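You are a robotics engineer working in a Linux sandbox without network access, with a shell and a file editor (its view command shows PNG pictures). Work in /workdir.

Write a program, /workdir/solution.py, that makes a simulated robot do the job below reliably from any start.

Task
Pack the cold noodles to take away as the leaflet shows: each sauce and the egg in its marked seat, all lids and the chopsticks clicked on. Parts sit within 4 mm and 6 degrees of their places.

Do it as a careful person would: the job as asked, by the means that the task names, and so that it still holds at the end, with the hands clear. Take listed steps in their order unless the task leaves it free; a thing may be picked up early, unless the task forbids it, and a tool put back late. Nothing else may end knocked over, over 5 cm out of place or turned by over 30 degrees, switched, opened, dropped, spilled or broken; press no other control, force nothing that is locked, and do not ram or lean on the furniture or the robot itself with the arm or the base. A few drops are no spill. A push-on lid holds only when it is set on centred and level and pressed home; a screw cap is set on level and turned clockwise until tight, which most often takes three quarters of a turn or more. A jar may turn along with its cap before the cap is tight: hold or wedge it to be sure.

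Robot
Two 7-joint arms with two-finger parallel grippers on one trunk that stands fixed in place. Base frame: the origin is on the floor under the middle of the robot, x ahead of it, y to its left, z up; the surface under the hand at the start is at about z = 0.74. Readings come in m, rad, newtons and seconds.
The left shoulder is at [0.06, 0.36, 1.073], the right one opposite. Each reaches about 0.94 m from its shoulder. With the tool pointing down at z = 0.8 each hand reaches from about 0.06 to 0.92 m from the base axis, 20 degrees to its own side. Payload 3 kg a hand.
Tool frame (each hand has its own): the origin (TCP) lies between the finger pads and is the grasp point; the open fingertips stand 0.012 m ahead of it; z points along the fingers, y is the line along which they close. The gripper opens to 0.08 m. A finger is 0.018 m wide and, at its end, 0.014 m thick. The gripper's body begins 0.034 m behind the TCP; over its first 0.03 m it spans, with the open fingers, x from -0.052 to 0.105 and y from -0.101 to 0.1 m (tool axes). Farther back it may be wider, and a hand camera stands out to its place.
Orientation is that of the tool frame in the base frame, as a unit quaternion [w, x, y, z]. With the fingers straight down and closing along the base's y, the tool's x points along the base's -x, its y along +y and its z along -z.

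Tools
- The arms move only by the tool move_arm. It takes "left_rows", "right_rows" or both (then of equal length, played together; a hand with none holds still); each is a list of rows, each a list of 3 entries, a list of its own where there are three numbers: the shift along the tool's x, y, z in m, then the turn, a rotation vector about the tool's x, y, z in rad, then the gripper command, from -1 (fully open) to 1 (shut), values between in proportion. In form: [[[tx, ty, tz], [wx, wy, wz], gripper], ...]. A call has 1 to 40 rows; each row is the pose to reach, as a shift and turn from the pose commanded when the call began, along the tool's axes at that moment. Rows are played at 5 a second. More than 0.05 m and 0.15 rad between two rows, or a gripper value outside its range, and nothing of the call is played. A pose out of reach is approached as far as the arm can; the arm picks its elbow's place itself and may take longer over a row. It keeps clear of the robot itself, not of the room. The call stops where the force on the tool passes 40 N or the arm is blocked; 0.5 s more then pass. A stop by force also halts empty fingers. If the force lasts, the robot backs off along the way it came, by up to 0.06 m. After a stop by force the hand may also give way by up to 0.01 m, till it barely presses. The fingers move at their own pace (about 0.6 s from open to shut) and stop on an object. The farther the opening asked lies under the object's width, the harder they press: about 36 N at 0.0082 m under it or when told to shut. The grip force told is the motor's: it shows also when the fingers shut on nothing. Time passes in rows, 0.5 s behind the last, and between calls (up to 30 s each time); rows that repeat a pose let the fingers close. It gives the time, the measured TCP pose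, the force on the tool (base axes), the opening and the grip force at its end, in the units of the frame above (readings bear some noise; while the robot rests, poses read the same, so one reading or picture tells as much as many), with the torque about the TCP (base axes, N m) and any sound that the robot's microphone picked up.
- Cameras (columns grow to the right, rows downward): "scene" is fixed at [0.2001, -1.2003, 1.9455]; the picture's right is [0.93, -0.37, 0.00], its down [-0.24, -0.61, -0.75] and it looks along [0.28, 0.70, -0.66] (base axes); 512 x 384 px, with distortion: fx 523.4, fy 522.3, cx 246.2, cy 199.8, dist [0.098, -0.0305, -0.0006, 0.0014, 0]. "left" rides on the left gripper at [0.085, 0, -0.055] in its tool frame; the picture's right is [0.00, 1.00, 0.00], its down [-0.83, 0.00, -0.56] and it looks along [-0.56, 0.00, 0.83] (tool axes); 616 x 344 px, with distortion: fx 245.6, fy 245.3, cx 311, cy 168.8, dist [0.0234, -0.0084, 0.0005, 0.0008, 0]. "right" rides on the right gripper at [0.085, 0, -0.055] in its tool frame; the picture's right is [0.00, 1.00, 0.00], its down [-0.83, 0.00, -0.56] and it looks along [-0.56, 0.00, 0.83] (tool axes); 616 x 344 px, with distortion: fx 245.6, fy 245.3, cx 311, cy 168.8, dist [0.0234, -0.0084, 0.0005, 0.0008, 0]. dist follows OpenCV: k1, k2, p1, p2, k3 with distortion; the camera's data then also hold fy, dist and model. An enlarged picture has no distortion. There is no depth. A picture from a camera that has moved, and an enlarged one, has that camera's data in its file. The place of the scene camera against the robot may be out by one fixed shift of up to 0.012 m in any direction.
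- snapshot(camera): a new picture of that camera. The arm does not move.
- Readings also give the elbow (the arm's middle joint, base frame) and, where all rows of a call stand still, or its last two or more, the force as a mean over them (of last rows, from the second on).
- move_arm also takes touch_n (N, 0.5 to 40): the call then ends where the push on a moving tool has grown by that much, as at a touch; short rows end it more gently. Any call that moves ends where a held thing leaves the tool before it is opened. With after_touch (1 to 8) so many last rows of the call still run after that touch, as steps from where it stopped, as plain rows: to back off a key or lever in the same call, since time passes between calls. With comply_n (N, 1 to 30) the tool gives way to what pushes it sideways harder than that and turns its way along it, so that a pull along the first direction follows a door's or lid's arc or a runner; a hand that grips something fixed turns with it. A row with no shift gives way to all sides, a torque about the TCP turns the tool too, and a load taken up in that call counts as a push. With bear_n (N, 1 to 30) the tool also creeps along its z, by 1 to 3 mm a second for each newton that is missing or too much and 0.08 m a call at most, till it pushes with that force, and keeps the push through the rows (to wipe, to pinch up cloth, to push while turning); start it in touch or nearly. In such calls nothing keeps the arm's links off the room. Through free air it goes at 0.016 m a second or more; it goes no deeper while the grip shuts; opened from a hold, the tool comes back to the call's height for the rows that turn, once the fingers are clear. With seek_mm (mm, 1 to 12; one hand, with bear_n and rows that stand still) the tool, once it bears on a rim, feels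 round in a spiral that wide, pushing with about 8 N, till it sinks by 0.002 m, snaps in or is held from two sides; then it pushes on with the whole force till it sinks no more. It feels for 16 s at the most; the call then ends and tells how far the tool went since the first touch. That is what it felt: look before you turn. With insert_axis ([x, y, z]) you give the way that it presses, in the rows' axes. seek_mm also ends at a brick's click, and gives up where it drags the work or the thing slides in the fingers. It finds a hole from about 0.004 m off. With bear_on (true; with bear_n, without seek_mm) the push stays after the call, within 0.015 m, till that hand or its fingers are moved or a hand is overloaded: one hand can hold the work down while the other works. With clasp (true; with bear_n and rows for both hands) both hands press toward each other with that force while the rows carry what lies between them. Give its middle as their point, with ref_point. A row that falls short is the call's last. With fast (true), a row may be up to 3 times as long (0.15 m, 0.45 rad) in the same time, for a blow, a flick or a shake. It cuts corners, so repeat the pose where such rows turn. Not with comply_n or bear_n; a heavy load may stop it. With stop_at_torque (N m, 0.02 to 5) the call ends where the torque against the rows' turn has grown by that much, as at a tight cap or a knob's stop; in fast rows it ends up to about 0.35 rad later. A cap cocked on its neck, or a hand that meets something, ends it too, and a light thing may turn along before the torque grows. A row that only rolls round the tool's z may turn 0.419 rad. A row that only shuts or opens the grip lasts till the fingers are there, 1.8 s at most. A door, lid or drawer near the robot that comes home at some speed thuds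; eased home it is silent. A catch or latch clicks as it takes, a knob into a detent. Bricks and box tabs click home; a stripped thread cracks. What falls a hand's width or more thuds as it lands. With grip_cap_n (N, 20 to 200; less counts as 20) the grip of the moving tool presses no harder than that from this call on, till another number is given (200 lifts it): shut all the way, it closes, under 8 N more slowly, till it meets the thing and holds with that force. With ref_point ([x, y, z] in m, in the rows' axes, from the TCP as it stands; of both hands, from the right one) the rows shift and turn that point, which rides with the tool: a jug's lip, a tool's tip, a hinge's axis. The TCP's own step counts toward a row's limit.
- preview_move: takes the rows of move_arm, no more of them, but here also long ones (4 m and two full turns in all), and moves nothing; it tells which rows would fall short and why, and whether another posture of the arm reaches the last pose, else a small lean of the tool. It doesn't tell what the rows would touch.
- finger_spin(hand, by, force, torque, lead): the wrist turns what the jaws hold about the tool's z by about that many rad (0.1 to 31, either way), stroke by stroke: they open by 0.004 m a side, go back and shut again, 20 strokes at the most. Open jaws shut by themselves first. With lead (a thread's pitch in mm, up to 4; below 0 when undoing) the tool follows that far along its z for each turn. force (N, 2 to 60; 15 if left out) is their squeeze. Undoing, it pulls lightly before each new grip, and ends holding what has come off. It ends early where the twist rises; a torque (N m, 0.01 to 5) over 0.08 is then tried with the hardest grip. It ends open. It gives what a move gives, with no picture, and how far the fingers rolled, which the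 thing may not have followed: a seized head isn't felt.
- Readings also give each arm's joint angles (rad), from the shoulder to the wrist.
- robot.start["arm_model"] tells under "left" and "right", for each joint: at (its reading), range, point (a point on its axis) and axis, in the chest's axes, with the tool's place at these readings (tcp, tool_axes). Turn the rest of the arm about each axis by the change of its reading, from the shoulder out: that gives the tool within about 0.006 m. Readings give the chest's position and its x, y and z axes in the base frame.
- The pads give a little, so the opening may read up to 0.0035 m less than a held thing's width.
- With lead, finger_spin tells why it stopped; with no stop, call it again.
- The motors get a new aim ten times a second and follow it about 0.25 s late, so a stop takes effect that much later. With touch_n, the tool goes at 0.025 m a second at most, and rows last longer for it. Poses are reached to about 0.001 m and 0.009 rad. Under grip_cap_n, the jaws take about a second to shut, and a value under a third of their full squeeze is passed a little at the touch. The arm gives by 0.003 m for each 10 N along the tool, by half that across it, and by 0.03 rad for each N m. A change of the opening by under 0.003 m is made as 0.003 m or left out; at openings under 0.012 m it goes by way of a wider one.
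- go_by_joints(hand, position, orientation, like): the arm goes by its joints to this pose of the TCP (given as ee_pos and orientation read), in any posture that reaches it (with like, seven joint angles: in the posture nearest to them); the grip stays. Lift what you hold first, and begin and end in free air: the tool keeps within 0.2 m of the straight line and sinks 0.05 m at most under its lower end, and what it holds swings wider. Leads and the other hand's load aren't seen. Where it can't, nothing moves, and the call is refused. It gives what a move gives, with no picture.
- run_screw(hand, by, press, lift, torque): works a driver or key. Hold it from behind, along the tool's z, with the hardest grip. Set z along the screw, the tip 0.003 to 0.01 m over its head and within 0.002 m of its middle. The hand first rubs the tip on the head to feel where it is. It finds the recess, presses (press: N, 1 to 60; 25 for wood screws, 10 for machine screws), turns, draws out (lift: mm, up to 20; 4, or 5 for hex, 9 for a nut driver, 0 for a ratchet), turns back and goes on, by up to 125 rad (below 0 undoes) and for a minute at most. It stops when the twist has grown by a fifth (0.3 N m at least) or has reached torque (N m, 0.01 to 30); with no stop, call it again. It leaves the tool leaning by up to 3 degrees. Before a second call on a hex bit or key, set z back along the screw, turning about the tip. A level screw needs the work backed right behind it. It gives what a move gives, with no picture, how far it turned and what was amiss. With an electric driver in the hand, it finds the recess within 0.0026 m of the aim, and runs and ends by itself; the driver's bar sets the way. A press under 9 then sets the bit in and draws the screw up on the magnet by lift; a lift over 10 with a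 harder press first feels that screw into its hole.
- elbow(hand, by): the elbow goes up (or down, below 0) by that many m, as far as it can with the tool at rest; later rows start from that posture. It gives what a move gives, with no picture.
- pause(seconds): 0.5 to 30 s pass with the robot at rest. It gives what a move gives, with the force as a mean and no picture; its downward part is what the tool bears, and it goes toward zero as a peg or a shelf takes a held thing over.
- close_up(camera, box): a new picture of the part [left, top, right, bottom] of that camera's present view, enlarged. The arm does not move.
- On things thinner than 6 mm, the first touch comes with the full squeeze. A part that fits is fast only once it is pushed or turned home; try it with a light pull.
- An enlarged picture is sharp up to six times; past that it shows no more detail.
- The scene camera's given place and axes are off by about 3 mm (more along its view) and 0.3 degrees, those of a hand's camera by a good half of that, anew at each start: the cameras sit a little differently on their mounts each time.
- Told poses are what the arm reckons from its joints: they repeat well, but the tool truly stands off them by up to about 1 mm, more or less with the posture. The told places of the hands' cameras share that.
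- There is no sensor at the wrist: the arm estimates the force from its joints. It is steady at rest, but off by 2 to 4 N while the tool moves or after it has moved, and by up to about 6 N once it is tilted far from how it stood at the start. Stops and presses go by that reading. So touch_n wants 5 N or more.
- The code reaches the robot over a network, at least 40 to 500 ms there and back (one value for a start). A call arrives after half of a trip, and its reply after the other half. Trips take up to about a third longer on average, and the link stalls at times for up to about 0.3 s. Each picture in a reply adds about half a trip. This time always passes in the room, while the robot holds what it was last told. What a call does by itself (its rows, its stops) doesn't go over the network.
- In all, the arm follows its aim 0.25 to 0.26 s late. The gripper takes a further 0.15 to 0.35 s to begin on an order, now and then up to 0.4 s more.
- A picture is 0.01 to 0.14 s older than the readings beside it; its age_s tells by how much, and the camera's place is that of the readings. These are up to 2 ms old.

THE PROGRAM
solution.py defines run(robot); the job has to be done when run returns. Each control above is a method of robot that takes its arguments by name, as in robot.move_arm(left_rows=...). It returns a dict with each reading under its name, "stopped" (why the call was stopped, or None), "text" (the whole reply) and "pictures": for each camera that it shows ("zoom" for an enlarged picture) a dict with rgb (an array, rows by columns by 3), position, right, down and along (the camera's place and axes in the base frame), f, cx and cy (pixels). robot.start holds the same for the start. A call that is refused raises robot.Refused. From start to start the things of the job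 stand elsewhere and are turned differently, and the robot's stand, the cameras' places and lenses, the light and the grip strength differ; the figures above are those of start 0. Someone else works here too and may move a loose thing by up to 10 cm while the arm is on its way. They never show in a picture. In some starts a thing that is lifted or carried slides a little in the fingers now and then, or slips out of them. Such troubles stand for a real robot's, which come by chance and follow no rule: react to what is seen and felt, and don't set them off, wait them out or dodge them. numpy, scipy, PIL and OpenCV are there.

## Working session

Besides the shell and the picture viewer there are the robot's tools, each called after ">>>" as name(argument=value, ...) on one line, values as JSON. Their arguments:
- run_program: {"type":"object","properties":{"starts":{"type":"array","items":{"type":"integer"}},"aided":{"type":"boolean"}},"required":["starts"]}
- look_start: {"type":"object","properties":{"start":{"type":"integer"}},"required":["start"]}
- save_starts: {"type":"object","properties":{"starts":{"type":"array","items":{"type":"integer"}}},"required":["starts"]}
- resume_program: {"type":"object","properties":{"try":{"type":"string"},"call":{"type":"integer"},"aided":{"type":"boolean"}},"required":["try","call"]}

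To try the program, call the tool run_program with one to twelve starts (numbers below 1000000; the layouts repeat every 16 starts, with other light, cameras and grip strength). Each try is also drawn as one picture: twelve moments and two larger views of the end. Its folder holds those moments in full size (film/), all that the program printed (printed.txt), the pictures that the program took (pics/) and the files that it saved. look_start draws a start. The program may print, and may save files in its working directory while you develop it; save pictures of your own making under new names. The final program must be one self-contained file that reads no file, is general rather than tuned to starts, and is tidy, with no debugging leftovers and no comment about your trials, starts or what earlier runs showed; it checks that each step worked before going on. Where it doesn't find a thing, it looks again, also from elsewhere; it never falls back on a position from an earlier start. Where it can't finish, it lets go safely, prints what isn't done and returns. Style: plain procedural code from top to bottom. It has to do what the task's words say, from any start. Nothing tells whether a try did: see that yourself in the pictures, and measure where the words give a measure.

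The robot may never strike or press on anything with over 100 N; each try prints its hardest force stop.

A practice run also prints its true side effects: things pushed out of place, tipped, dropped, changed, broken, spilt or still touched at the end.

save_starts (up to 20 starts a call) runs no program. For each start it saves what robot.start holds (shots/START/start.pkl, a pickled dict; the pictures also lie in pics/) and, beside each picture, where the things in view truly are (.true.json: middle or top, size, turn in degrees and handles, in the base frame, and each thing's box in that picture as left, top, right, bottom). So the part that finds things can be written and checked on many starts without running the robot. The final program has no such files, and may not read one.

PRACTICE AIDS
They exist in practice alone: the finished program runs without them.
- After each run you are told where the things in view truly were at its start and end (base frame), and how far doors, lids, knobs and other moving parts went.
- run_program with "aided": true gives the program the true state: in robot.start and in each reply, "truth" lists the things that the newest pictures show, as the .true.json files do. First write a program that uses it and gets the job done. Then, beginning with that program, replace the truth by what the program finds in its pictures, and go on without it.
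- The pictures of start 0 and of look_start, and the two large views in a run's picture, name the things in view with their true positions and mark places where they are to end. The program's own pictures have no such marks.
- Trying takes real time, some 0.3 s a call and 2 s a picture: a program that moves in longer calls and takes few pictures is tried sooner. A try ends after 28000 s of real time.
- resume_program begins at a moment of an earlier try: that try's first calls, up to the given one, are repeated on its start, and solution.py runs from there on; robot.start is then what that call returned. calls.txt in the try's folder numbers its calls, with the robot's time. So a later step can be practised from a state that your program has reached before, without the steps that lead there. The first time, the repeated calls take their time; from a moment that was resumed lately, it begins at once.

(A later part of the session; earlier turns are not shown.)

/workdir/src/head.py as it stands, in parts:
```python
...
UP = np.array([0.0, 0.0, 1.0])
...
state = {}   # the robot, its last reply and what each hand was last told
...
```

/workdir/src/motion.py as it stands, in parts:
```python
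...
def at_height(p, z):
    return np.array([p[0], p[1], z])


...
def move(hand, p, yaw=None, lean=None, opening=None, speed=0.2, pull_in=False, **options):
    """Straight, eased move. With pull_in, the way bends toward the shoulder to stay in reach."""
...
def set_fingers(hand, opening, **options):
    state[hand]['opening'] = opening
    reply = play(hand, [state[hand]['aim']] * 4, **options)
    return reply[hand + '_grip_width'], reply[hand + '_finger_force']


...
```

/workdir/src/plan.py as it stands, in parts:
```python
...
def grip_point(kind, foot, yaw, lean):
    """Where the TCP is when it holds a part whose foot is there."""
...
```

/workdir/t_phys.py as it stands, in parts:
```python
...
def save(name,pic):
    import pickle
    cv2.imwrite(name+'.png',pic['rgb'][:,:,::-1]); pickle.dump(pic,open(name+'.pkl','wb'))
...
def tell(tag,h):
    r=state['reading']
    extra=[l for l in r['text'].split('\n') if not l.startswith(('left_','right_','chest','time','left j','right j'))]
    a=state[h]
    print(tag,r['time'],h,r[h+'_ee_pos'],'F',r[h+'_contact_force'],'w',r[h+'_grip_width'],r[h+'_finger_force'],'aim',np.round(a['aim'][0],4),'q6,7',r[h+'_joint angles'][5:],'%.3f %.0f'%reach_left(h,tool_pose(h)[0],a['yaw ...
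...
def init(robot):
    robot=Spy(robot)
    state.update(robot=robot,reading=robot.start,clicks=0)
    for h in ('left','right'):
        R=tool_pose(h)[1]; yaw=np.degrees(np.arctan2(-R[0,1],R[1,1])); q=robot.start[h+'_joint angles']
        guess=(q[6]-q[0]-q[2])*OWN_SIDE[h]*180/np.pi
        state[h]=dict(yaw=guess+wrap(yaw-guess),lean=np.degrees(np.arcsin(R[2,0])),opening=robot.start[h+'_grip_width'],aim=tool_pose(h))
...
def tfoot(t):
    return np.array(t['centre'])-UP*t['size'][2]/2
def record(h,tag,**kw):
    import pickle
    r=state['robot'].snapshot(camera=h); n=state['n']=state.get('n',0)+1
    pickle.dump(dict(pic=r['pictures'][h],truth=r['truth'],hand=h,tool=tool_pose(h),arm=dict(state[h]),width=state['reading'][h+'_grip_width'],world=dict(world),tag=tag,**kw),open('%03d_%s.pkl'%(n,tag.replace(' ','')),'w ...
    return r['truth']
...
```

```bash
cd /workdir && for s in 1 2 4 5 8 12; do echo "== $s";  grep -A3 '^set' runs/015_start$s/printed.txt | sed 's/ q6.*//' | grep -v '^--\|^PLAN\|^press\|^down' | awk '/^set/{printf "\n%s", $0; next}{printf " |%s",$0}' | grep 'w 0.05\|w 0.031' | cut -c1-190; done
```

```text
== 1
set 144.0 left [0.7972, 0.0793, 0.8352] F [1.7, 1.0, 1.5] w 0.0508 11.9 aim [0.7971 0.0794 0.8343] |   >> move_arm 145.8 heard: snap |  put [0. 0. 0.] (-139.0, 0) 0
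set 179.8 left [0.7796, 0.0235, 0.8355] F [0.0, 1.4, 0.9] w 0.0512 11.6 aim [0.7796 0.0239 0.8347] |   >> move_arm 181.6 heard: snap |  put [-1.  0.  0.] (-76.0, 0) 0
set 221.9 right [0.7407, 0.0968, 0.8355] F [-1.6, -1.3, 5.7] w 0.0512 12.0 aim [0.7402 0.0968 0.835 ] |   >> move_arm 223.7 heard: snap |  put [0. 0. 0.] (-34.0, 0) 0
set 289.0 left [0.7469, 0.0659, 0.8707] F [0.9, 0.9, 4.5] w 0.0312 23.5 aim [0.7466 0.0661 0.8684] |   >> move_arm 290.6 heard: snap |  put [ 0.  1. -0.] (-107.0, 0) -107.0
== 2
set 177.7 left [0.824, 0.0761, 0.8359] F [4.0, -1.0, 3.4] w 0.0515 14.7 aim [0.824  0.0756 0.8355] |  put [0. 0. 0.] (-104.0, 0) 0
set 224.5 left [0.8125, 0.0183, 0.8363] F [3.0, 0.1, 3.3] w 0.0512 11.8 aim [0.8125 0.018  0.835 ] |   >> move_arm 226.3 heard: snap |  put [0. 1. 0.] (160.0, 0) 0
set 278.2 right [0.766, 0.0863, 0.8355] F [-0.2, -0.9, -1.2] w 0.0515 14.7 aim [0.7659 0.0867 0.8348] |  put [0. 1. 0.] (-81.0, 0) 0
set 360.9 left [0.7756, 0.057, 0.8706] F [3.0, 0.4, 4.0] w 0.0312 22.4 aim [0.7755 0.0569 0.8694] |   >> move_arm 363.0 heard: snap |  put [ 0.  0. -0.] (-101.0, 0) -101.0
== 4
set 175.9 left [0.8181, 0.0653, 0.8358] F [0.5, -0.6, 0.7] w 0.051 15.4 aim [0.8179 0.0653 0.8352] |  put [0. 0. 0.] (-97.0, 0) 0
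set 221.9 right [0.8212, 0.0044, 0.8389] F [-0.7, -0.4, 7.2] w 0.0507 15.1 aim [0.8216 0.004  0.8353] |   >> move_arm 223.8 heard: snap |  put [0. 0. 0.] (41.0, 0) 0
set 276.8 right [0.756, 0.0625, 0.8369] F [1.5, 0.4, 5.4] w 0.0507 14.9 aim [0.757  0.0619 0.8346] |  put [0. 0. 0.] (-58.0, 0) 0
set 341.3 left [0.778, 0.0367, 0.8752] F [0.1, 1.3, 8.9] w 0.0311 37.2 aim [0.7757 0.0347 0.8705] |  put [ 0.  0. -0.] (-86.0, 0) -87.0
== 5
set 145.2 left [0.7834, 0.0801, 0.8364] F [1.6, -0.3, 2.2] w 0.0513 15.5 aim [0.7831 0.0797 0.8356] |   >> move_arm 147.0 heard: snap |  put [0. 0. 0.] (-130.0, 0) 0
set 181.8 left [0.7615, 0.0266, 0.8367] F [1.1, 1.8, 1.7] w 0.051 12.3 aim [0.7614 0.0261 0.8357] |   >> move_arm 183.4 heard: snap |  put [1. 1. 0.] (-77.0, 0) 0
set 225.3 right [0.7282, 0.1016, 0.8356] F [-1.1, -0.2, 0.1] w 0.0513 16.1 aim [0.7278 0.1013 0.8357] |  put [0. 0. 0.] (-22.0, 0) 0
set 297.6 right [0.7022, 0.0462, 0.8253] F [-1.8, -0.8, 0.5] w 0.0505 39.9 aim [0.7031 0.046  0.825 ] |  put [-1.3 -0.6 45. ] (-10.0, 102) 0 |TROUBLE dome
== 8
set 161.8 left [0.7956, 0.0669, 0.8355] F [1.6, -1.5, 2.7] w 0.0511 11.4 aim [0.7955 0.067  0.8344] |   >> move_arm 163.7 heard: snap |  put [ 0. -1.  0.] (-131.0, 0) 0
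set 199.3 left [0.7831, 0.0088, 0.8359] F [3.1, -2.8, 1.1] w 0.0515 14.8 aim [0.7829 0.0087 0.8351] |   >> move_arm 201.3 heard: snap |  put [0. 0. 0.] (-49.0, 0) 0
set 243.0 right [0.7374, 0.0788, 0.8362] F [0.6, -0.5, 4.5] w 0.0515 14.6 aim [0.7369 0.0792 0.8353] |   >> move_arm 244.9 heard: snap |  put [0. 0. 0.] (-42.0, 0) 0
set 314.4 left [0.7476, 0.0481, 0.8712] F [1.5, -1.3, 1.8] w 0.0314 22.7 aim [0.747  0.0478 0.8696] |   >> move_arm 316.1 heard: snap |  put [ 1.  0. -0.] (-102.0, 0) -101.0
== 12
set 214.8 left [0.8081, 0.1168, 0.8365] F [0.6, 0.4, 0.2] w 0.0512 13.7 aim [0.8081 0.1163 0.8361] |  put [0. 1. 0.] (-103.0, 0) 0
set 265.2 left [0.8076, 0.055, 0.836] F [0.6, 1.3, 1.0] w 0.0508 13.8 aim [0.807  0.0544 0.8353] |   >> move_arm 267.4 heard: snap |  put [1. 0. 0.] (152.0, 0) 0
set 316.0 right [0.7497, 0.1143, 0.8359] F [1.2, -0.1, 2.2] w 0.0512 16.0 aim [0.75   0.114  0.8352] |   >> move_arm 318.0 heard: snap |  put [0. 0. 0.] (-13.0, 0) 0
set 413.6 left [0.7629, 0.0861, 0.8705] F [0.9, 1.0, 4.1] w 0.031 32.6 aim [0.7631 0.0855 0.8691] |   >> move_arm 415.8 heard: snap |  put [ 0.  0. -0.] (-91.0, 0) -91.0
```

```bash
cd /workdir && for s in 1 2 4 5 8 12; do echo "== $s"; grep 'slip' runs/015_start$s/printed.txt | sed 's/ w .*//; s/  slip//; s/tilt/t/' | tr '\n' ' '; echo; grep '  put' runs/015_start$s/printed.txt | sed 's/  put//; s/) .*/)/' | tr '\n' ' '; echo; done; grep -n '' runs/015_start8/calls.txt | awk '$2>155 && $2<170'; ls runs/015_start5/*.pkl | tail -8
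```

```text
== 1
 [ 1.   0.8 -0.2] t 0  [ 0.9 -0.8  0.6] t 0  [-0.3 -0.5  0.2] t 0  [-1.1 -1.   0.2] t 0  [ 0.6 -0.5 -1.2] t 0  [ 0.6  0.4 -0.4] t 0  [ 0.5 -0.3 -0.5] t 0  [-0.4  0.1 -0.3] t 0  [ 0.6  1.1 -0.9] t 0  [ 0.2 -0.8  0.4] t 0 
 [0. 0. 0.] (-107.0, 0)  [-0.1 -0.7  0. ] (39.0, 0)  [-0.7  0.1  0. ] (-33.0, 0)  [-0.3 -1.1  0. ] (-104.0, 0)  [0. 0. 0.] (-139.0, 0)  [-1.  0.  0.] (-76.0, 0)  [0. 0. 0.] (-34.0, 0)  [ 1.1 -0.3 -0. ] (-23.0, 0)  [ 0.  1. -0.] (-107.0, 0)  [-1. -1.  9.] (-107.0, 7) 
== 2
 [ 1.8 -0.7  0.7] t 0  [-0.2 -0.7  0.2] t 0  [-0.4 -0.3 -0.7] t 0  [-0.2 -0.6  0.3] t 0  [ 0.5 -0.6 -0.2] t 1  [ 0.6 -0.8 -1. ] t 0  [ 0.5 -0.2 -0.8] t 0  [ 0.2 -1.   0.1] t 0  [-0.5 -0.3 -0.2] t 0  [-0.6 -0.4  0.7] t 0 
 [0. 0. 0.] (-101.0, 0)  [ 0.2 -0.5  0. ] (-14.0, 0)  [ 0.5 -0.2  0. ] (-19.0, 0)  [ 0.5 -0.8  0. ] (-2.0, 0)  [0. 0. 0.] (-104.0, 0)  [0. 1. 0.] (160.0, 0)  [0. 1. 0.] (-81.0, 0)  [-0.2 -0.5 -0. ] (0.0, 0)  [ 0.  0. -0.] (-101.0, 0)  [ 0. -1.  9.] (-101.0, 7) 
== 4
 [-0.4  0.7 -0.1] t 0  [0.1 0.2 0.5] t 0  [ 0.5 -0.5  0.3] t 0  [-0.3  0.6  0.1] t 0  [ 1.  -0.1 -0.3] t 1  [ 0.9  1.5 -0.6] t 1  [ 0.3  0.3 -1.2] t 0  [0.3 0.8 0.5] t 0  [ 0.3  0.5 -0.8] t 0  [-0.1 -1.2  0.3] t 0 
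 [0. 0. 0.] (-87.0, 0)  [-0.1 -0.2  0. ] (-74.0, 0)  [ 0.8 -0.9  0. ] (76.0, 0)  [-0.8  0.9  0. ] (-24.0, 0)  [0. 0. 0.] (-97.0, 0)  [0. 0. 0.] (41.0, 0)  [0. 0. 0.] (-58.0, 0)  [ 0.1  0.2 -0. ] (-92.0, 0)  [ 0.  0. -0.] (-86.0, 0)  [1. 0. 9.] (-87.0, 7) 
== 5
 [ 1.6 -1.1  1. ] t 0  [ 0.8 -1.1  0.6] t 0  [-0.3 -0.7  0.5] t 0  [ 0.2 -0.5 -0.2] t 0  [-0.5 -0.6 -0.9] t 0  [-0.8 -0.2 -1.1] t 0  [-1.  -0.2 -0.5] t 0  [-0.2  0.1 -0.4] t 102 
 [1. 0. 0.] (-112.0, 0)  [0.3 0.6 0. ] (-28.0, 0)  [0.6 0.7 0. ] (-26.0, 0)  [-0.6  1.3  0. ] (-115.0, 0)  [0. 0. 0.] (-130.0, 0)  [1. 1. 0.] (-77.0, 0)  [0. 0. 0.] (-22.0, 0)  [-1.3 -0.6 45. ] (-10.0, 102) 
== 8
 [0.5 0.8 0.4] t 0  [-0.2 -0.1 -0.2] t 0  [0.7 0.3 0.2] t 0  [-0.2 -0.8 -0.3] t 0  [ 1.  -1.1 -1.3] t 0  [ 0.7 -0.4 -0.7] t 0  [ 0.2  0.4 -0.8] t 0  [ 0.6  0.1 -0.1] t 0  [-0.1 -0.2 -0.6] t 0  [-0.4  0.2  0.4] t 0 
 [-1.  0.  0.] (-101.0, 0)  [ 0.2 -0.5  0. ] (-30.0, 0)  [-0.5 -0.2  0. ] (100.0, 0)  [-0.5  0.2  0. ] (136.0, 0)  [ 0. -1.  0.] (-131.0, 0)  [0. 0. 0.] (-49.0, 0)  [0. 0. 0.] (-42.0, 0)  [-0.2  0.5 -0. ] (-117.0, 0)  [ 1.  0. -0.] (-102.0, 0)  [0. 0. 9.] (-103.0, 7) 
== 12
 [ 1.5 -0.2 -0.2] t 0  [-1.2  0.2  0. ] t 0  [ 0.2 -0.2 -0.4] t 0  [ 0.1 -0.1  0.1] t 0  [-0.3  0.7 -0.2] t 0  [ 0.  -0.2 -0.6] t 0  [ 0.2 -0.  -0.8] t 0  [-0.5  1.   0.4] t 0  [-0.4 -0.1 -0.6] t 0  [0.5 0.1 0.5] t 0 
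 [0. 0. 0.] (-91.0, 0)  [-0.2  0.8  0. ] (-93.0, 0)  [-0.2  0.2  0. ] (20.0, 0)  [ 0.2 -0.2  0. ] (-43.0, 0)  [0. 1. 0.] (-103.0, 0)  [1. 0. 0.] (152.0, 0)  [0. 0. 0.] (-13.0, 0)  [ 0.2  0.2 -0. ] (27.0, 0)  [ 0.  0. -0.] (-91.0, 0)  [0. 0. 9.] (-91.0, 7) 
84:84 157.4 s move_arm
85:85 157.6 s snapshot
86:86 159.1 s move_arm
87:87 160.2 s move_arm
88:88 161.8 s move_arm
89:89 163.7 s move_arm
90:90 165.1 s move_arm
91:91 165.2 s snapshot
92:92 166.9 s move_arm
93:93 167.1 s snapshot
94:94 169.4 s move_arm
runs/015_start5/026_held_lid3.pkl
runs/015_start5/027_put_lid3.pkl
runs/015_start5/028_prepress_lid3.pkl
runs/015_start5/029_hover_egg.pkl
runs/015_start5/030_held_egg.pkl
runs/015_start5/031_hover_egg.pkl
runs/015_start5/032_held_egg.pkl
runs/015_start5/033_put_egg.pkl
```

View /workdir/runs/015_start5/film.png

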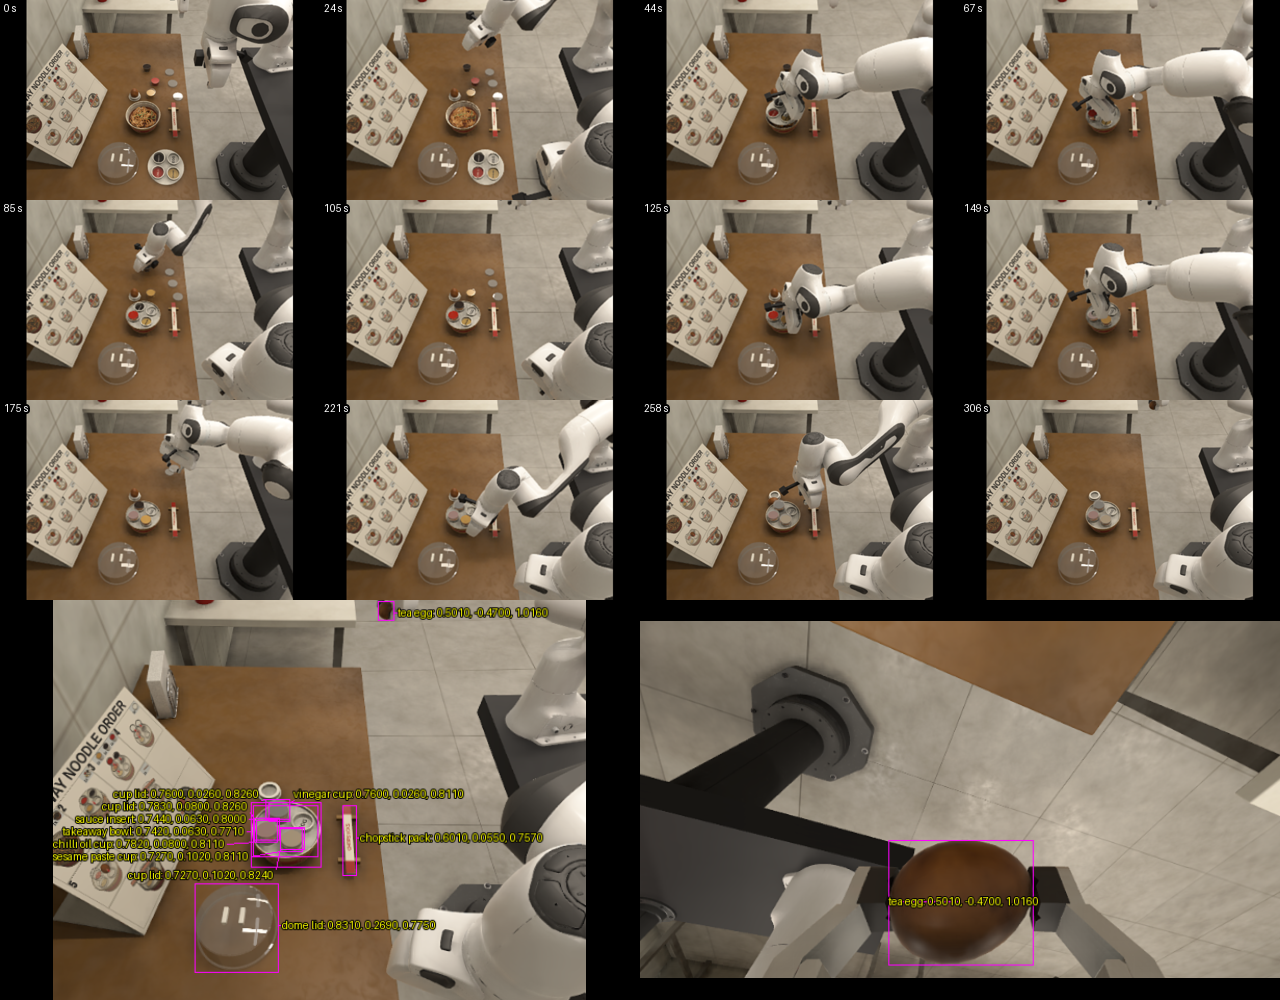

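```bash
cd /workdir && cat > t3.py <<'E'
def run(robot):
    init(robot); h='left'; a=state[h]; print(a)
    T=record(h,'x')
    lid=[t for t in T if t['name']=='cup lid' and t['centre'][2]>0.8][0]; print(lid)
    p=grip_point('lid',tfoot(lid),a['yaw'],a['lean'])
    set_fingers(h,0.058); move(h,p,speed=0.05); print(set_fingers(h,0.0485)); move(h,p+0.01*UP,speed=0.02)
    for k in range(2):
        T=record(h,'x'); print([(t['name'],t['centre']) for t in T if 'lid' in t['name'] or 'chilli' in t['name']]); move(h,p+0.03*UP,speed=0.03)
E
cat src/head.py src/motion.py src/plan.py t_phys.py t3.py > solution.py; awk '$2>243 && $2<260' runs/015_start5/calls.txt
```

```text
150 244.1 s move_arm
151 245.7 s move_arm
152 245.8 s snapshot
153 247.6 s move_arm
154 249.4 s move_arm
155 250.9 s move_arm
156 252.7 s move_arm
157 254.3 s move_arm
158 257.5 s move_arm
159 257.6 s snapshot
160 257.8 s snapshot
161 259.5 s move_arm
```

>>> resume_program(try="015_start8", call=90, aided=true)

```text
start 8: the program ran to its end; ended at 175 s after 9 calls; force stops 0; side effects: togo lid0 is still touched; picture: runs/016_start8/film.png
truly, at the start (base frame, m): takeaway bowl middle [0.761, 0.045, 0.771], turned -101.0 degrees; sauce insert middle [0.659, 0.268, 0.748], turned -67.0 degrees; chilli oil cup middle [0.726, -0.16, 0.755], turned -98.0 degrees; vinegar cup middle [0.782, -0.236, 0.755], turned -61.0 degrees; sesame paste cup middle [0.739, -0.091, 0.755], turned -89.0 degrees; tea egg middle [0.815, -0.126, 0.771], turned -88.0 degrees; cup lid middle [0.588, -0.089, 0.744], turned -95.0 degrees; cup lid middle [0.642, -0.18, 0.744], turned -73.0 degrees; cup lid middle [0.633, -0.279, 0.744], turned -86.0 degrees; dome lid middle [0.864, 0.294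, 0.775], turned -77.0 degrees; chopstick pack middle [0.594, 0.059, 0.757], turned -99.0 degrees; chopstick rest middle [0.593, 0.055, 0.746], turned -99.0 degrees
truly, at the end (base frame, m): takeaway bowl middle [0.761, 0.045, 0.771], turned -101.0 degrees; sauce insert middle [0.76, 0.045, 0.8], turned -101.0 degrees; chilli oil cup middle [0.795, 0.067, 0.84], turned -31.0 degrees; vinegar cup middle [0.783, 0.009, 0.811], turned 99.0 degrees; sesame paste cup middle [0.736, 0.08, 0.811], turned 136.0 degrees; tea egg middle [0.815, -0.126, 0.771], turned -88.0 degrees; cup lid middle [0.795, 0.067, 0.855], turned -131.0 degrees; cup lid middle [0.642, -0.18, 0.744], turned -73.0 degrees; cup lid middle [0.633, -0.279, 0.744], turned -86.0 degrees; dome lid middle [0.864, 0.294, 0.775], turned -77.0 degrees; chopstick pack middle [0.594, 0.059, 0.757], turned -99.0 degrees; egg stand middle [0.815, -0.126, 0.747], turned -88.0 degrees; chopstick rest middle [0.593, 0.055, 0.746], turned -99.0 degrees; leaflet middle [1.044, -0.065, 0.873], turned -71.0 degrees
{'yaw': np.float64(-146.0270837665099), 'lean': np.float64(19.82243933242984), 'opening': 0.0562, 'aim': (array([0.7951, 0.067 , 0.8806]), array([[ 0.77964746,  0.55879888,  0.28265466],
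       [ 0.52645675, -0.82929873,  0.18736837],
       [ 0.33910638,  0.00272418, -0.94074409]]))}
{'name': 'cup lid', 'centre': [0.795, 0.067, 0.826], 'size': [0.052, 0.052, 0.009], 'yaw': -131.0, 'tilt': 0, 'foot_top_z': [0.821, 0.83]}
(0.0511, 11.3)
[('chilli oil cup', [0.795, 0.067, 0.821]), ('cup lid', [0.795, 0.067, 0.835]), ('cup lid', [0.642, -0.18, 0.744]), ('cup lid', [0.633, -0.279, 0.744]), ('dome lid', [0.864, 0.294, 0.775])]
[('chilli oil cup', [0.795, 0.067, 0.84]), ('cup lid', [0.795, 0.067, 0.855]), ('cup lid', [0.642, -0.18, 0.744]), ('cup lid', [0.633, -0.279, 0.744]), ('dome lid', [0.864, 0.294, 0.775])]
```

```bash
cd /workdir && cat > t3.py <<'E'
def run(robot):
    init(robot); h='right'; a=state[h]; print(a)
    p=a['aim'][0]
    print(set_fingers(h,0.037))
    r=move(h,at_height(p,0.876),speed=0.12,pull_in=True); tell('up',h)
    T=record(h,'x'); print([t for t in T if 'egg' in t['name']])
    state['robot'].pause(seconds=3)
    T=record(h,'x'); print([t for t in T if 'egg' in t['name']]); print(state['robot'].snapshot(camera='scene')['truth'])
E
cat src/head.py src/motion.py src/plan.py t_phys.py t3.py > solution.py
```

```text
(no output)
```

>>> resume_program(try="015_start5", call=153, aided=true)

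```text
start 5: the program ran to its end; ended at 255 s after 6 calls; force stops 0; side effects: togo egg is still touched; picture: runs/017_start5/film.png
truly, at the start (base frame, m): takeaway bowl middle [0.742, 0.063, 0.771], turned -112.0 degrees; sauce insert middle [0.644, 0.274, 0.748], turned -93.0 degrees; chilli oil cup middle [0.69, -0.185, 0.755], turned -88.0 degrees; vinegar cup middle [0.738, -0.295, 0.755], turned -102.0 degrees; sesame paste cup middle [0.712, -0.099, 0.755], turned -94.0 degrees; tea egg middle [0.794, -0.091, 0.771], turned -74.0 degrees; cup lid middle [0.575, -0.09, 0.744], turned -94.0 degrees; cup lid middle [0.598, -0.183, 0.744], turned -97.0 degrees; cup lid middle [0.611, -0.272, 0.744], turned -58.0 degrees; dome lid middle [0.831, 0.269, 0.775], turned -91.0 degrees; chopstick pack middle [0.601, 0.055, 0.757], turned -90.0 degrees; chopstick rest middle [0.601, 0.05, 0.746], turned -90.0 degrees
truly, at the end (base frame, m): takeaway bowl middle [0.742, 0.063, 0.771], turned -112.0 degrees; sauce insert middle [0.744, 0.063, 0.8], turned -112.0 degrees; chilli oil cup middle [0.782, 0.08, 0.811], turned -28.0 degrees; vinegar cup middle [0.76, 0.026, 0.811], turned -27.0 degrees; sesame paste cup middle [0.727, 0.102, 0.811], turned -115.0 degrees; tea egg middle [0.794, -0.091, 0.873], turned -74.0 degrees; cup lid middle [0.783, 0.08, 0.826], turned -130.0 degrees; cup lid middle [0.76, 0.026, 0.826], turned -78.0 degrees; cup lid middle [0.727, 0.102, 0.824], turned -22.0 degrees; dome lid middle [0.831, 0.269, 0.775], turned -91.0 degrees; chopstick pack middle [0.601, 0.055, 0.757], turned -90.0 degrees; egg stand middle [0.794, -0.091, 0.747], turned -74.0 degrees; chopstick rest middle [0.601, 0.05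, 0.746], turned -90.0 degrees; leaflet middle [1.069, 0.058, 0.873], turned -100.0 degrees
], 'size': [0.041, 0.041, 0.054], 'yaw': -74.0, 'tilt': 0, 'foot_top_z': [0.846, 0.899]}, {'name': 'egg stand', 'centre': [0.794, -0.091, 0.747], 'size': [0.06, 0.06, 0.015], 'yaw': -74.0, 'tilt': 0, 'foot_top_z': [0.74, 0.755]}]
[{'name': 'tea egg', 'centre': [0.794, -0.091, 0.873], 'size': [0.041, 0.041, 0.054], 'yaw': -74.0, 'tilt': 0, 'foot_top_z': [0.846, 0.899]}, {'name': 'egg stand', 'centre': [0.794, -0.091, 0.747], 'size': [0.06, 0.06, 0.015], 'yaw': -74.0, 'tilt': 0, 'foot_top_z': [0.74, 0.755]}]
[{'name': 'takeaway bowl', 'centre': [0.742, 0.063, 0.771], 'size': [0.152, 0.152, 0.062], 'yaw': -112.0, 'tilt': 0, 'foot_top_z': [0.74, 0.802]}, {'name': 'sauce insert', 'centre': [0.744, 0.063, 0.8], 'size': [0.144, 0.144, 0.016], 'yaw': -112.0, 'tilt': 0, 'foot_top_z': [0.792, 0.808]}, {'name': 'chilli oil cup', 'centre': [0.782, 0.08, 0.811], 'size': [0.047, 0.047, 0.03], 'yaw': -28.0, 'tilt': 0, 'foot_top_z': [0.796, 0.826]}, {'name': 'vinegar cup', 'centre': [0.76, 0.026, 0.811], 'size': [0.047, 0.047, 0.03], 'yaw': -27.0, 'tilt': 0, 'foot_top_z': [0.796, 0.826]}, {'name': 'sesame paste cup', 'centre': [0.727, 0.102, 0.811], 'size': [0.047, 0.047, 0.03], 'yaw': -115.0, 'tilt': 0, 'foot_top_z': [0.796, 0.826]}, {'name': 'tea egg', 'centre': [0.794, -0.091, 0.873], 'size': [0.041, 0.041, 0.054], 'yaw': -74.0, 'tilt': 0, 'foot_top_z': [0.846, 0.899]}, {'name': 'cup lid', 'centre': [0.783, 0.08, 0.826], 'size': [0.052, 0.052, 0.009], 'yaw': -130.0, 'tilt': 0, 'foot_top_z': [0.821, 0.83]}, {'name': 'cup lid', 'centre': [0.76, 0.026, 0.826], 'size': [0.052, 0.052, 0.009], 'yaw': -78.0, 'tilt': 0, 'foot_top_z': [0.821, 0.83]}, {'name': 'cup lid', 'centre': [0.727, 0.102, 0.824],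 'size': [0.052, 0.052, 0.009], 'yaw': -22.0, 'tilt': 0, 'foot_top_z': [0.82, 0.829]}, {'name': 'dome lid', 'centre': [0.831, 0.269, 0.775], 'size': [0.161, 0.161, 0.07], 'yaw': -91.0, 'tilt': 0, 'foot_top_z': [0.74, 0.81]}, {'name': 'chopstick pack', 'centre': [0.601, 0.055, 0.757], 'size': [0.19, 0.02, 0.01], 'yaw': -90.0, 'tilt': 0, 'foot_top_z': [0.752, 0.762]}, {'name': 'egg stand', 'centre': [0.794, -0.091, 0.747], 'size': [0.06, 0.06, 0.015], 'yaw': -74.0, 'tilt': 0, 'foot_top_z': [0.74, 0.755]}, {'name': 'chopstick rest', 'centre': [0.601, 0.05, 0.746], 'size': [0.13, 0.05, 0.012], 'yaw': -90.0, 'tilt': 0, 'foot_top_z': [0.74, 0.752]}, {'name': 'leaflet', 'centre': [1.069, 0.058, 0.873], 'size': [0.42, 0.193, 0.265], 'yaw': -100.0, 'tilt': 0, 'foot_top_z': [0.74, 1.005]}]
```

```bash
cd /workdir && grep -B3 -A3 'left the' runs/015_start4/printed.txt | head -8 | cut -c1-160; cat > t3.py <<'E'
def run(robot):
    init(robot); h='right'; a=state[h]
    p=a['aim'][0]
    print(set_fingers(h,0.037),state['reading']['time'])
    r=move(h,at_height(p,0.876),speed=0.12,pull_in=True); tell('up',h)
    T=record(h,'x'); print([t for t in T if 'tea' in t['name']])
E
cat src/head.py src/motion.py src/plan.py t_phys.py t3.py > solution.py
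```

```text
PLAN sesame {'cost': 0.13, 'hand': 'left', 'lean': 20.0, 'take_yaw': -158.0, 'put_yaw': -178.0, 'wide': 0.06}
down 114.7 left [0.7311, -0.0924, 0.7727] F [-0.8, -0.7, 0.6] w 0.0638 0.0 aim [ 0.731  -0.092   0.7717] q6,7 [0.909, -1.733] 0.023 108 []
  grip 0.0448 10.2
   >> move_arm 118.3 stopped in row 6 (left hand): the held thing left the tool; the commanded pose is now the measured one
LOST sesame (array([ 0.749, -0.14 ,  0.74 ]), -84.0, 0)
lost 120.5 left [0.7042, 0.0604, 0.8726] F [0.2, -1.6, -0.4] w 0.0434 0.0 aim [0.7038 0.0602 0.8727] q6,7 [0.564, -2.073] 0.152 80 []
(array([ 0.749, -0.14 ,  0.74 ]), -84.0, 0)
--
```

>>> resume_program(try="015_start5", call=155, aided=true)

```text
start 5: the program ran to its end; ended at 255 s after 3 calls; force stops 0; side effects: togo egg is still touched; picture: runs/018_start5/film.png
truly, at the start (base frame, m): takeaway bowl middle [0.742, 0.063, 0.771], turned -112.0 degrees; sauce insert middle [0.644, 0.274, 0.748], turned -93.0 degrees; chilli oil cup middle [0.69, -0.185, 0.755], turned -88.0 degrees; vinegar cup middle [0.738, -0.295, 0.755], turned -102.0 degrees; sesame paste cup middle [0.712, -0.099, 0.755], turned -94.0 degrees; tea egg middle [0.794, -0.091, 0.771], turned -74.0 degrees; cup lid middle [0.575, -0.09, 0.744], turned -94.0 degrees; cup lid middle [0.598, -0.183, 0.744], turned -97.0 degrees; cup lid middle [0.611, -0.272, 0.744], turned -58.0 degrees; dome lid middle [0.831, 0.269, 0.775], turned -91.0 degrees; chopstick pack middle [0.601, 0.055, 0.757], turned -90.0 degrees; chopstick rest middle [0.601, 0.05, 0.746], turned -90.0 degrees
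truly, at the end (base frame, m): takeaway bowl middle [0.742, 0.063, 0.771], turned -112.0 degrees; sauce insert middle [0.744, 0.063, 0.8], turned -112.0 degrees; chilli oil cup middle [0.782, 0.08, 0.811], turned -28.0 degrees; vinegar cup middle [0.76, 0.026, 0.811], turned -27.0 degrees; sesame paste cup middle [0.727, 0.102, 0.811], turned -115.0 degrees; tea egg middle [0.794, -0.091, 0.873], turned -74.0 degrees; cup lid middle [0.783, 0.08, 0.826], turned -130.0 degrees; cup lid middle [0.76, 0.026, 0.826], turned -78.0 degrees; cup lid middle [0.727, 0.102, 0.824], turned -22.0 degrees; dome lid middle [0.831, 0.269, 0.775], turned -91.0 degrees; chopstick pack middle [0.601, 0.055, 0.757], turned -90.0 degrees; egg stand middle [0.794, -0.091, 0.747], turned -74.0 degrees; chopstick rest middle [0.601, 0.05, 0.746], turned -90.0 degrees; leaflet middle [1.069, 0.058, 0.873], turned -100.0 degrees
(0.0397, 12.5) 252.7
up 254.5 right [0.794, -0.0912, 0.8759] F [-0.4, 0.5, -1.4] w 0.0397 11.9 aim [ 0.7937 -0.0913  0.876 ] q6,7 [1.166, -2.302] 0.034 100 []
[{'name': 'tea egg', 'centre': [0.794, -0.091, 0.872], 'size': [0.041, 0.041, 0.054], 'yaw': -74.0, 'tilt': 0, 'foot_top_z': [0.846, 0.899]}]
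```

```bash
cd /workdir && awk '$2>112 && $2<121' runs/015_start4/calls.txt;  awk '$2>320 && $2<330' runs/015_start1/calls.txt; cat > t3.py <<'E'
def run(robot):
    init(robot); h='left'; a=state[h]
    p=a['aim'][0]; w=state['reading'][h+'_grip_width']
    print(set_fingers(h,0.040 if w>0.05 else 0.0),state['reading']['time'])
    r=move(h,at_height(p,0.873 if w>0.05 else 0.897),speed=0.12,pull_in=True); tell('up',h)
    T=record(h,'x'); print([t for t in T if 'sesame' in t['name'] or 'pack' in t['name']])
E
cat src/head.py src/motion.py src/plan.py t_phys.py t3.py > solution.py
```

```text
63 112.9 s move_arm
64 112.9 s snapshot
65 114.7 s move_arm
66 116.7 s move_arm
67 118.3 s move_arm
68 120.5 s move_arm
69 120.5 s snapshot
70 120.6 s snapshot
201 321.2 s move_arm
202 321.3 s snapshot
203 323.1 s move_arm
204 324.9 s move_arm
205 326.3 s move_arm
206 329.2 s move_arm
207 329.3 s snapshot
208 329.4 s snapshot
```

>>> resume_program(try="015_start4", call=65, aided=true)

```text
start 4: the program ran to its end; ended at 119 s after 3 calls; force stops 0; side effects: togo sesame is still touched; picture: runs/019_start4/film.png
truly, at the start (base frame, m): takeaway bowl middle [0.79, 0.034, 0.771], turned -87.0 degrees; sauce insert middle [0.64, 0.261, 0.748], turned -97.0 degrees; chilli oil cup middle [0.686, -0.165, 0.755], turned -103.0 degrees; vinegar cup middle [0.789, -0.262, 0.755], turned -68.0 degrees; sesame paste cup middle [0.731, -0.092, 0.755], turned -81.0 degrees; tea egg middle [0.806, -0.167, 0.771], turned -93.0 degrees; cup lid middle [0.597, -0.082, 0.744], turned -89.0 degrees; cup lid middle [0.606, -0.185, 0.744], turned -86.0 degrees; cup lid middle [0.689, -0.292, 0.744], turned -109.0 degrees; dome lid middle [0.831,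 0.317, 0.775], turned -95.0 degrees; chopstick pack middle [0.607, 0.056, 0.757], turned -86.0 degrees; chopstick rest middle [0.608, 0.051, 0.746], turned -86.0 degrees; egg stand middle [0.806, -0.167, 0.747], turned -93.0 degrees
truly, at the end (base frame, m): takeaway bowl middle [0.79, 0.034, 0.771], turned -87.0 degrees; sauce insert middle [0.79, 0.034, 0.8], turned -87.0 degrees; chilli oil cup middle [0.818, 0.065, 0.811], turned -74.0 degrees; vinegar cup middle [0.822, 0.005, 0.811], turned 76.0 degrees; sesame paste cup middle [0.731, -0.092, 0.849], turned -83.0 degrees; tea egg middle [0.806, -0.167, 0.771], turned -93.0 degrees; cup lid middle [0.597, -0.082, 0.744], turned -89.0 degrees; cup lid middle [0.606, -0.185, 0.744], turned -86.0 degrees; cup lid middle [0.689, -0.292, 0.744], turned -109.0 degrees; dome lid middle [0.831, 0.317, 0.775], turned -95.0 degrees; chopstick pack middle [0.607, 0.056, 0.757], turned -86.0 degrees; egg stand middle [0.806, -0.167, 0.747], turned -93.0 degrees; chopstick rest middle [0.608, 0.051, 0.746], turned -86.0 degrees; leaflet middle [1.027, -0.065, 0.873], turned -103.0 degrees
(0.0442, 30.2) 116.5
up 118.8 left [0.7307, -0.0927, 0.8725] F [-0.8, -1.3, -0.4] w 0.044 23.7 aim [ 0.731  -0.0926  0.873 ] q6,7 [1.011, -1.773] 0.033 105 []
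[{'name': 'sesame paste cup', 'centre': [0.731, -0.092, 0.849], 'size': [0.047, 0.047, 0.03], 'yaw': -83.0, 'tilt': 2, 'foot_top_z': [0.833, 0.865]}, {'name': 'chopstick pack', 'centre': [0.607, 0.056, 0.757], 'size': [0.19, 0.02, 0.01], 'yaw': -86.0, 'tilt': 0, 'foot_top_z': [0.752, 0.762]}]
```

>>> resume_program(try="015_start1", call=203, aided=true)

```text
start 1: the program ran to its end; ended at 327 s after 3 calls; force stops 0; side effects: togo sticks is still touched; picture: runs/020_start1/film.png
truly, at the start (base frame, m): takeaway bowl middle [0.76, 0.061, 0.771], turned -107.0 degrees; sauce insert middle [0.643, 0.253, 0.748], turned -93.0 degrees; chilli oil cup middle [0.774, -0.184, 0.755], turned -73.0 degrees; vinegar cup middle [0.769, -0.27, 0.755], turned -105.0 degrees; sesame paste cup middle [0.727, -0.083, 0.755], turned -84.0 degrees; tea egg middle [0.813, -0.099, 0.771], turned -75.0 degrees; cup lid middle [0.58, -0.092, 0.744], turned -100.0 degrees; cup lid middle [0.604, -0.172, 0.744], turned -88.0 degrees; cup lid middle [0.688, -0.263, 0.744], turned -66.0 degrees; dome lid middle [0.835, 0.276, 0.775], turned -79.0 degrees; chopstick pack middle [0.585, 0.065, 0.757], turned -81.0 degrees; chopstick rest middle [0.585, 0.06, 0.746], turned -81.0 degrees
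truly, at the end (base frame, m): takeaway bowl middle [0.762, 0.061, 0.771], turned -107.0 degrees; sauce insert middle [0.762, 0.061, 0.8], turned -107.0 degrees; chilli oil cup middle [0.799, 0.079, 0.811], turned 39.0 degrees; vinegar cup middle [0.78, 0.023, 0.811], turned -33.0 degrees; sesame paste cup middle [0.741, 0.097, 0.811], turned -104.0 degrees; tea egg middle [0.725, 0.041, 0.823], turned -22.0 degrees; cup lid middle [0.799, 0.079, 0.826], turned -139.0 degrees; cup lid middle [0.78, 0.023, 0.826], turned -76.0 degrees; cup lid middle [0.741, 0.097, 0.826], turned -34.0 degrees; dome lid middle [0.762, 0.061, 0.832], turned -107.0 degrees; chopstick pack middle [0.585, 0.067, 0.865], turned -81.0 degrees; chopstick rest middle [0.586, 0.061, 0.746], turned -82.0 degrees; egg stand middle [0.813, -0.099, 0.747], turned -75.0 degrees
(0.0174, 39.5) 324.9
up 326.9 left [0.5722, 0.1444, 0.8972] F [2.1, 0.1, -0.8] w 0.017 39.2 aim [0.5726 0.1442 0.897 ] q6,7 [0.492, 1.447] 0.278 43 []
[{'name': 'sesame paste cup', 'centre': [0.741, 0.097, 0.811], 'size': [0.047, 0.047, 0.03], 'yaw': -104.0, 'tilt': 0, 'foot_top_z': [0.796, 0.826]}, {'name': 'chopstick pack', 'centre': [0.585, 0.067, 0.865], 'size': [0.19, 0.02, 0.01], 'yaw': -81.0, 'tilt': 11, 'foot_top_z': [0.841, 0.888]}]
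```

```bash
cd /workdir && cat > t3.py <<'E'
def run(robot):
    init(robot); h='right'; a=state[h]
    p=a['aim'][0]; move(h,p-0.004*UP,speed=0.03)
    for o in (0.040,0.039,0.038,0.037,0.0,0.040,0.039,0.038,0.037):
        print(o,set_fingers(h,o),set_fingers(h,o)); set_fingers(h,0.05)
    move(h,p+0.03*UP)
    r=robot.close_up(camera=h,box=[208,170,408,290]); save('egg',r['pictures']['zoom'])
E
cat src/head.py src/motion.py src/plan.py t_phys.py t3.py > solution.py
```

```text
(no output)
```

>>> resume_program(try="015_start5", call=153, aided=true)

```text
start 5: the program ran to its end; ended at 294 s after 30 calls; force stops 0; side effects: none; picture: runs/021_start5/film.png
truly, at the start (base frame, m): takeaway bowl middle [0.742, 0.063, 0.771], turned -112.0 degrees; sauce insert middle [0.644, 0.274, 0.748], turned -93.0 degrees; chilli oil cup middle [0.69, -0.185, 0.755], turned -88.0 degrees; vinegar cup middle [0.738, -0.295, 0.755], turned -102.0 degrees; sesame paste cup middle [0.712, -0.099, 0.755], turned -94.0 degrees; tea egg middle [0.794, -0.091, 0.771], turned -74.0 degrees; cup lid middle [0.575, -0.09, 0.744], turned -94.0 degrees; cup lid middle [0.598, -0.183, 0.744], turned -97.0 degrees; cup lid middle [0.611, -0.272, 0.744], turned -58.0 degrees; dome lid middle [0.831, 0.269, 0.775], turned -91.0 degrees; chopstick pack middle [0.601, 0.055, 0.757], turned -90.0 degrees; chopstick rest middle [0.601, 0.05, 0.746], turned -90.0 degrees
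truly, at the end (base frame, m): takeaway bowl middle [0.742, 0.063, 0.771], turned -112.0 degrees; sauce insert middle [0.744, 0.063, 0.8], turned -112.0 degrees; chilli oil cup middle [0.782, 0.08, 0.811], turned -28.0 degrees; vinegar cup middle [0.76, 0.026, 0.811], turned -27.0 degrees; sesame paste cup middle [0.727, 0.102, 0.811], turned -115.0 degrees; tea egg middle [0.794, -0.091, 0.771], turned -74.0 degrees; cup lid middle [0.783, 0.08, 0.826], turned -130.0 degrees; cup lid middle [0.76, 0.026, 0.826], turned -78.0 degrees; cup lid middle [0.727, 0.102, 0.824], turned -22.0 degrees; dome lid middle [0.831, 0.269, 0.775], turned -91.0 degrees; chopstick pack middle [0.601, 0.055, 0.757], turned -90.0 degrees; egg stand middle [0.794, -0.091, 0.747], turned -74.0 degrees; chopstick rest middle [0.601, 0.05, 0.746], turned -90.0 degrees; leaflet middle [1.069, 0.058, 0.873], turned -100.0 degrees
0.04 (0.0405, 2.5) (0.0405, 2.9)
0.039 (0.0402, 5.9) (0.0402, 6.6)
0.038 (0.0402, 8.1) (0.0402, 7.6)
0.037 (0.0397, 15.0) (0.0397, 15.7)
0.0 (0.0389, 40.0) (0.0386, 39.8)
0.04 (0.0402, 3.0) (0.0402, 2.4)
   >> move_arm 279.6 stopped in row 4 (right hand): the held thing left the tool; the commanded pose is now the measured one
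0.039 (0.0394, 2.2) (0.04, 5.2)
0.038 (0.0397, 7.5) (0.0397, 7.2)
0.037 (0.0394, 11.8) (0.0394, 11.5)
```

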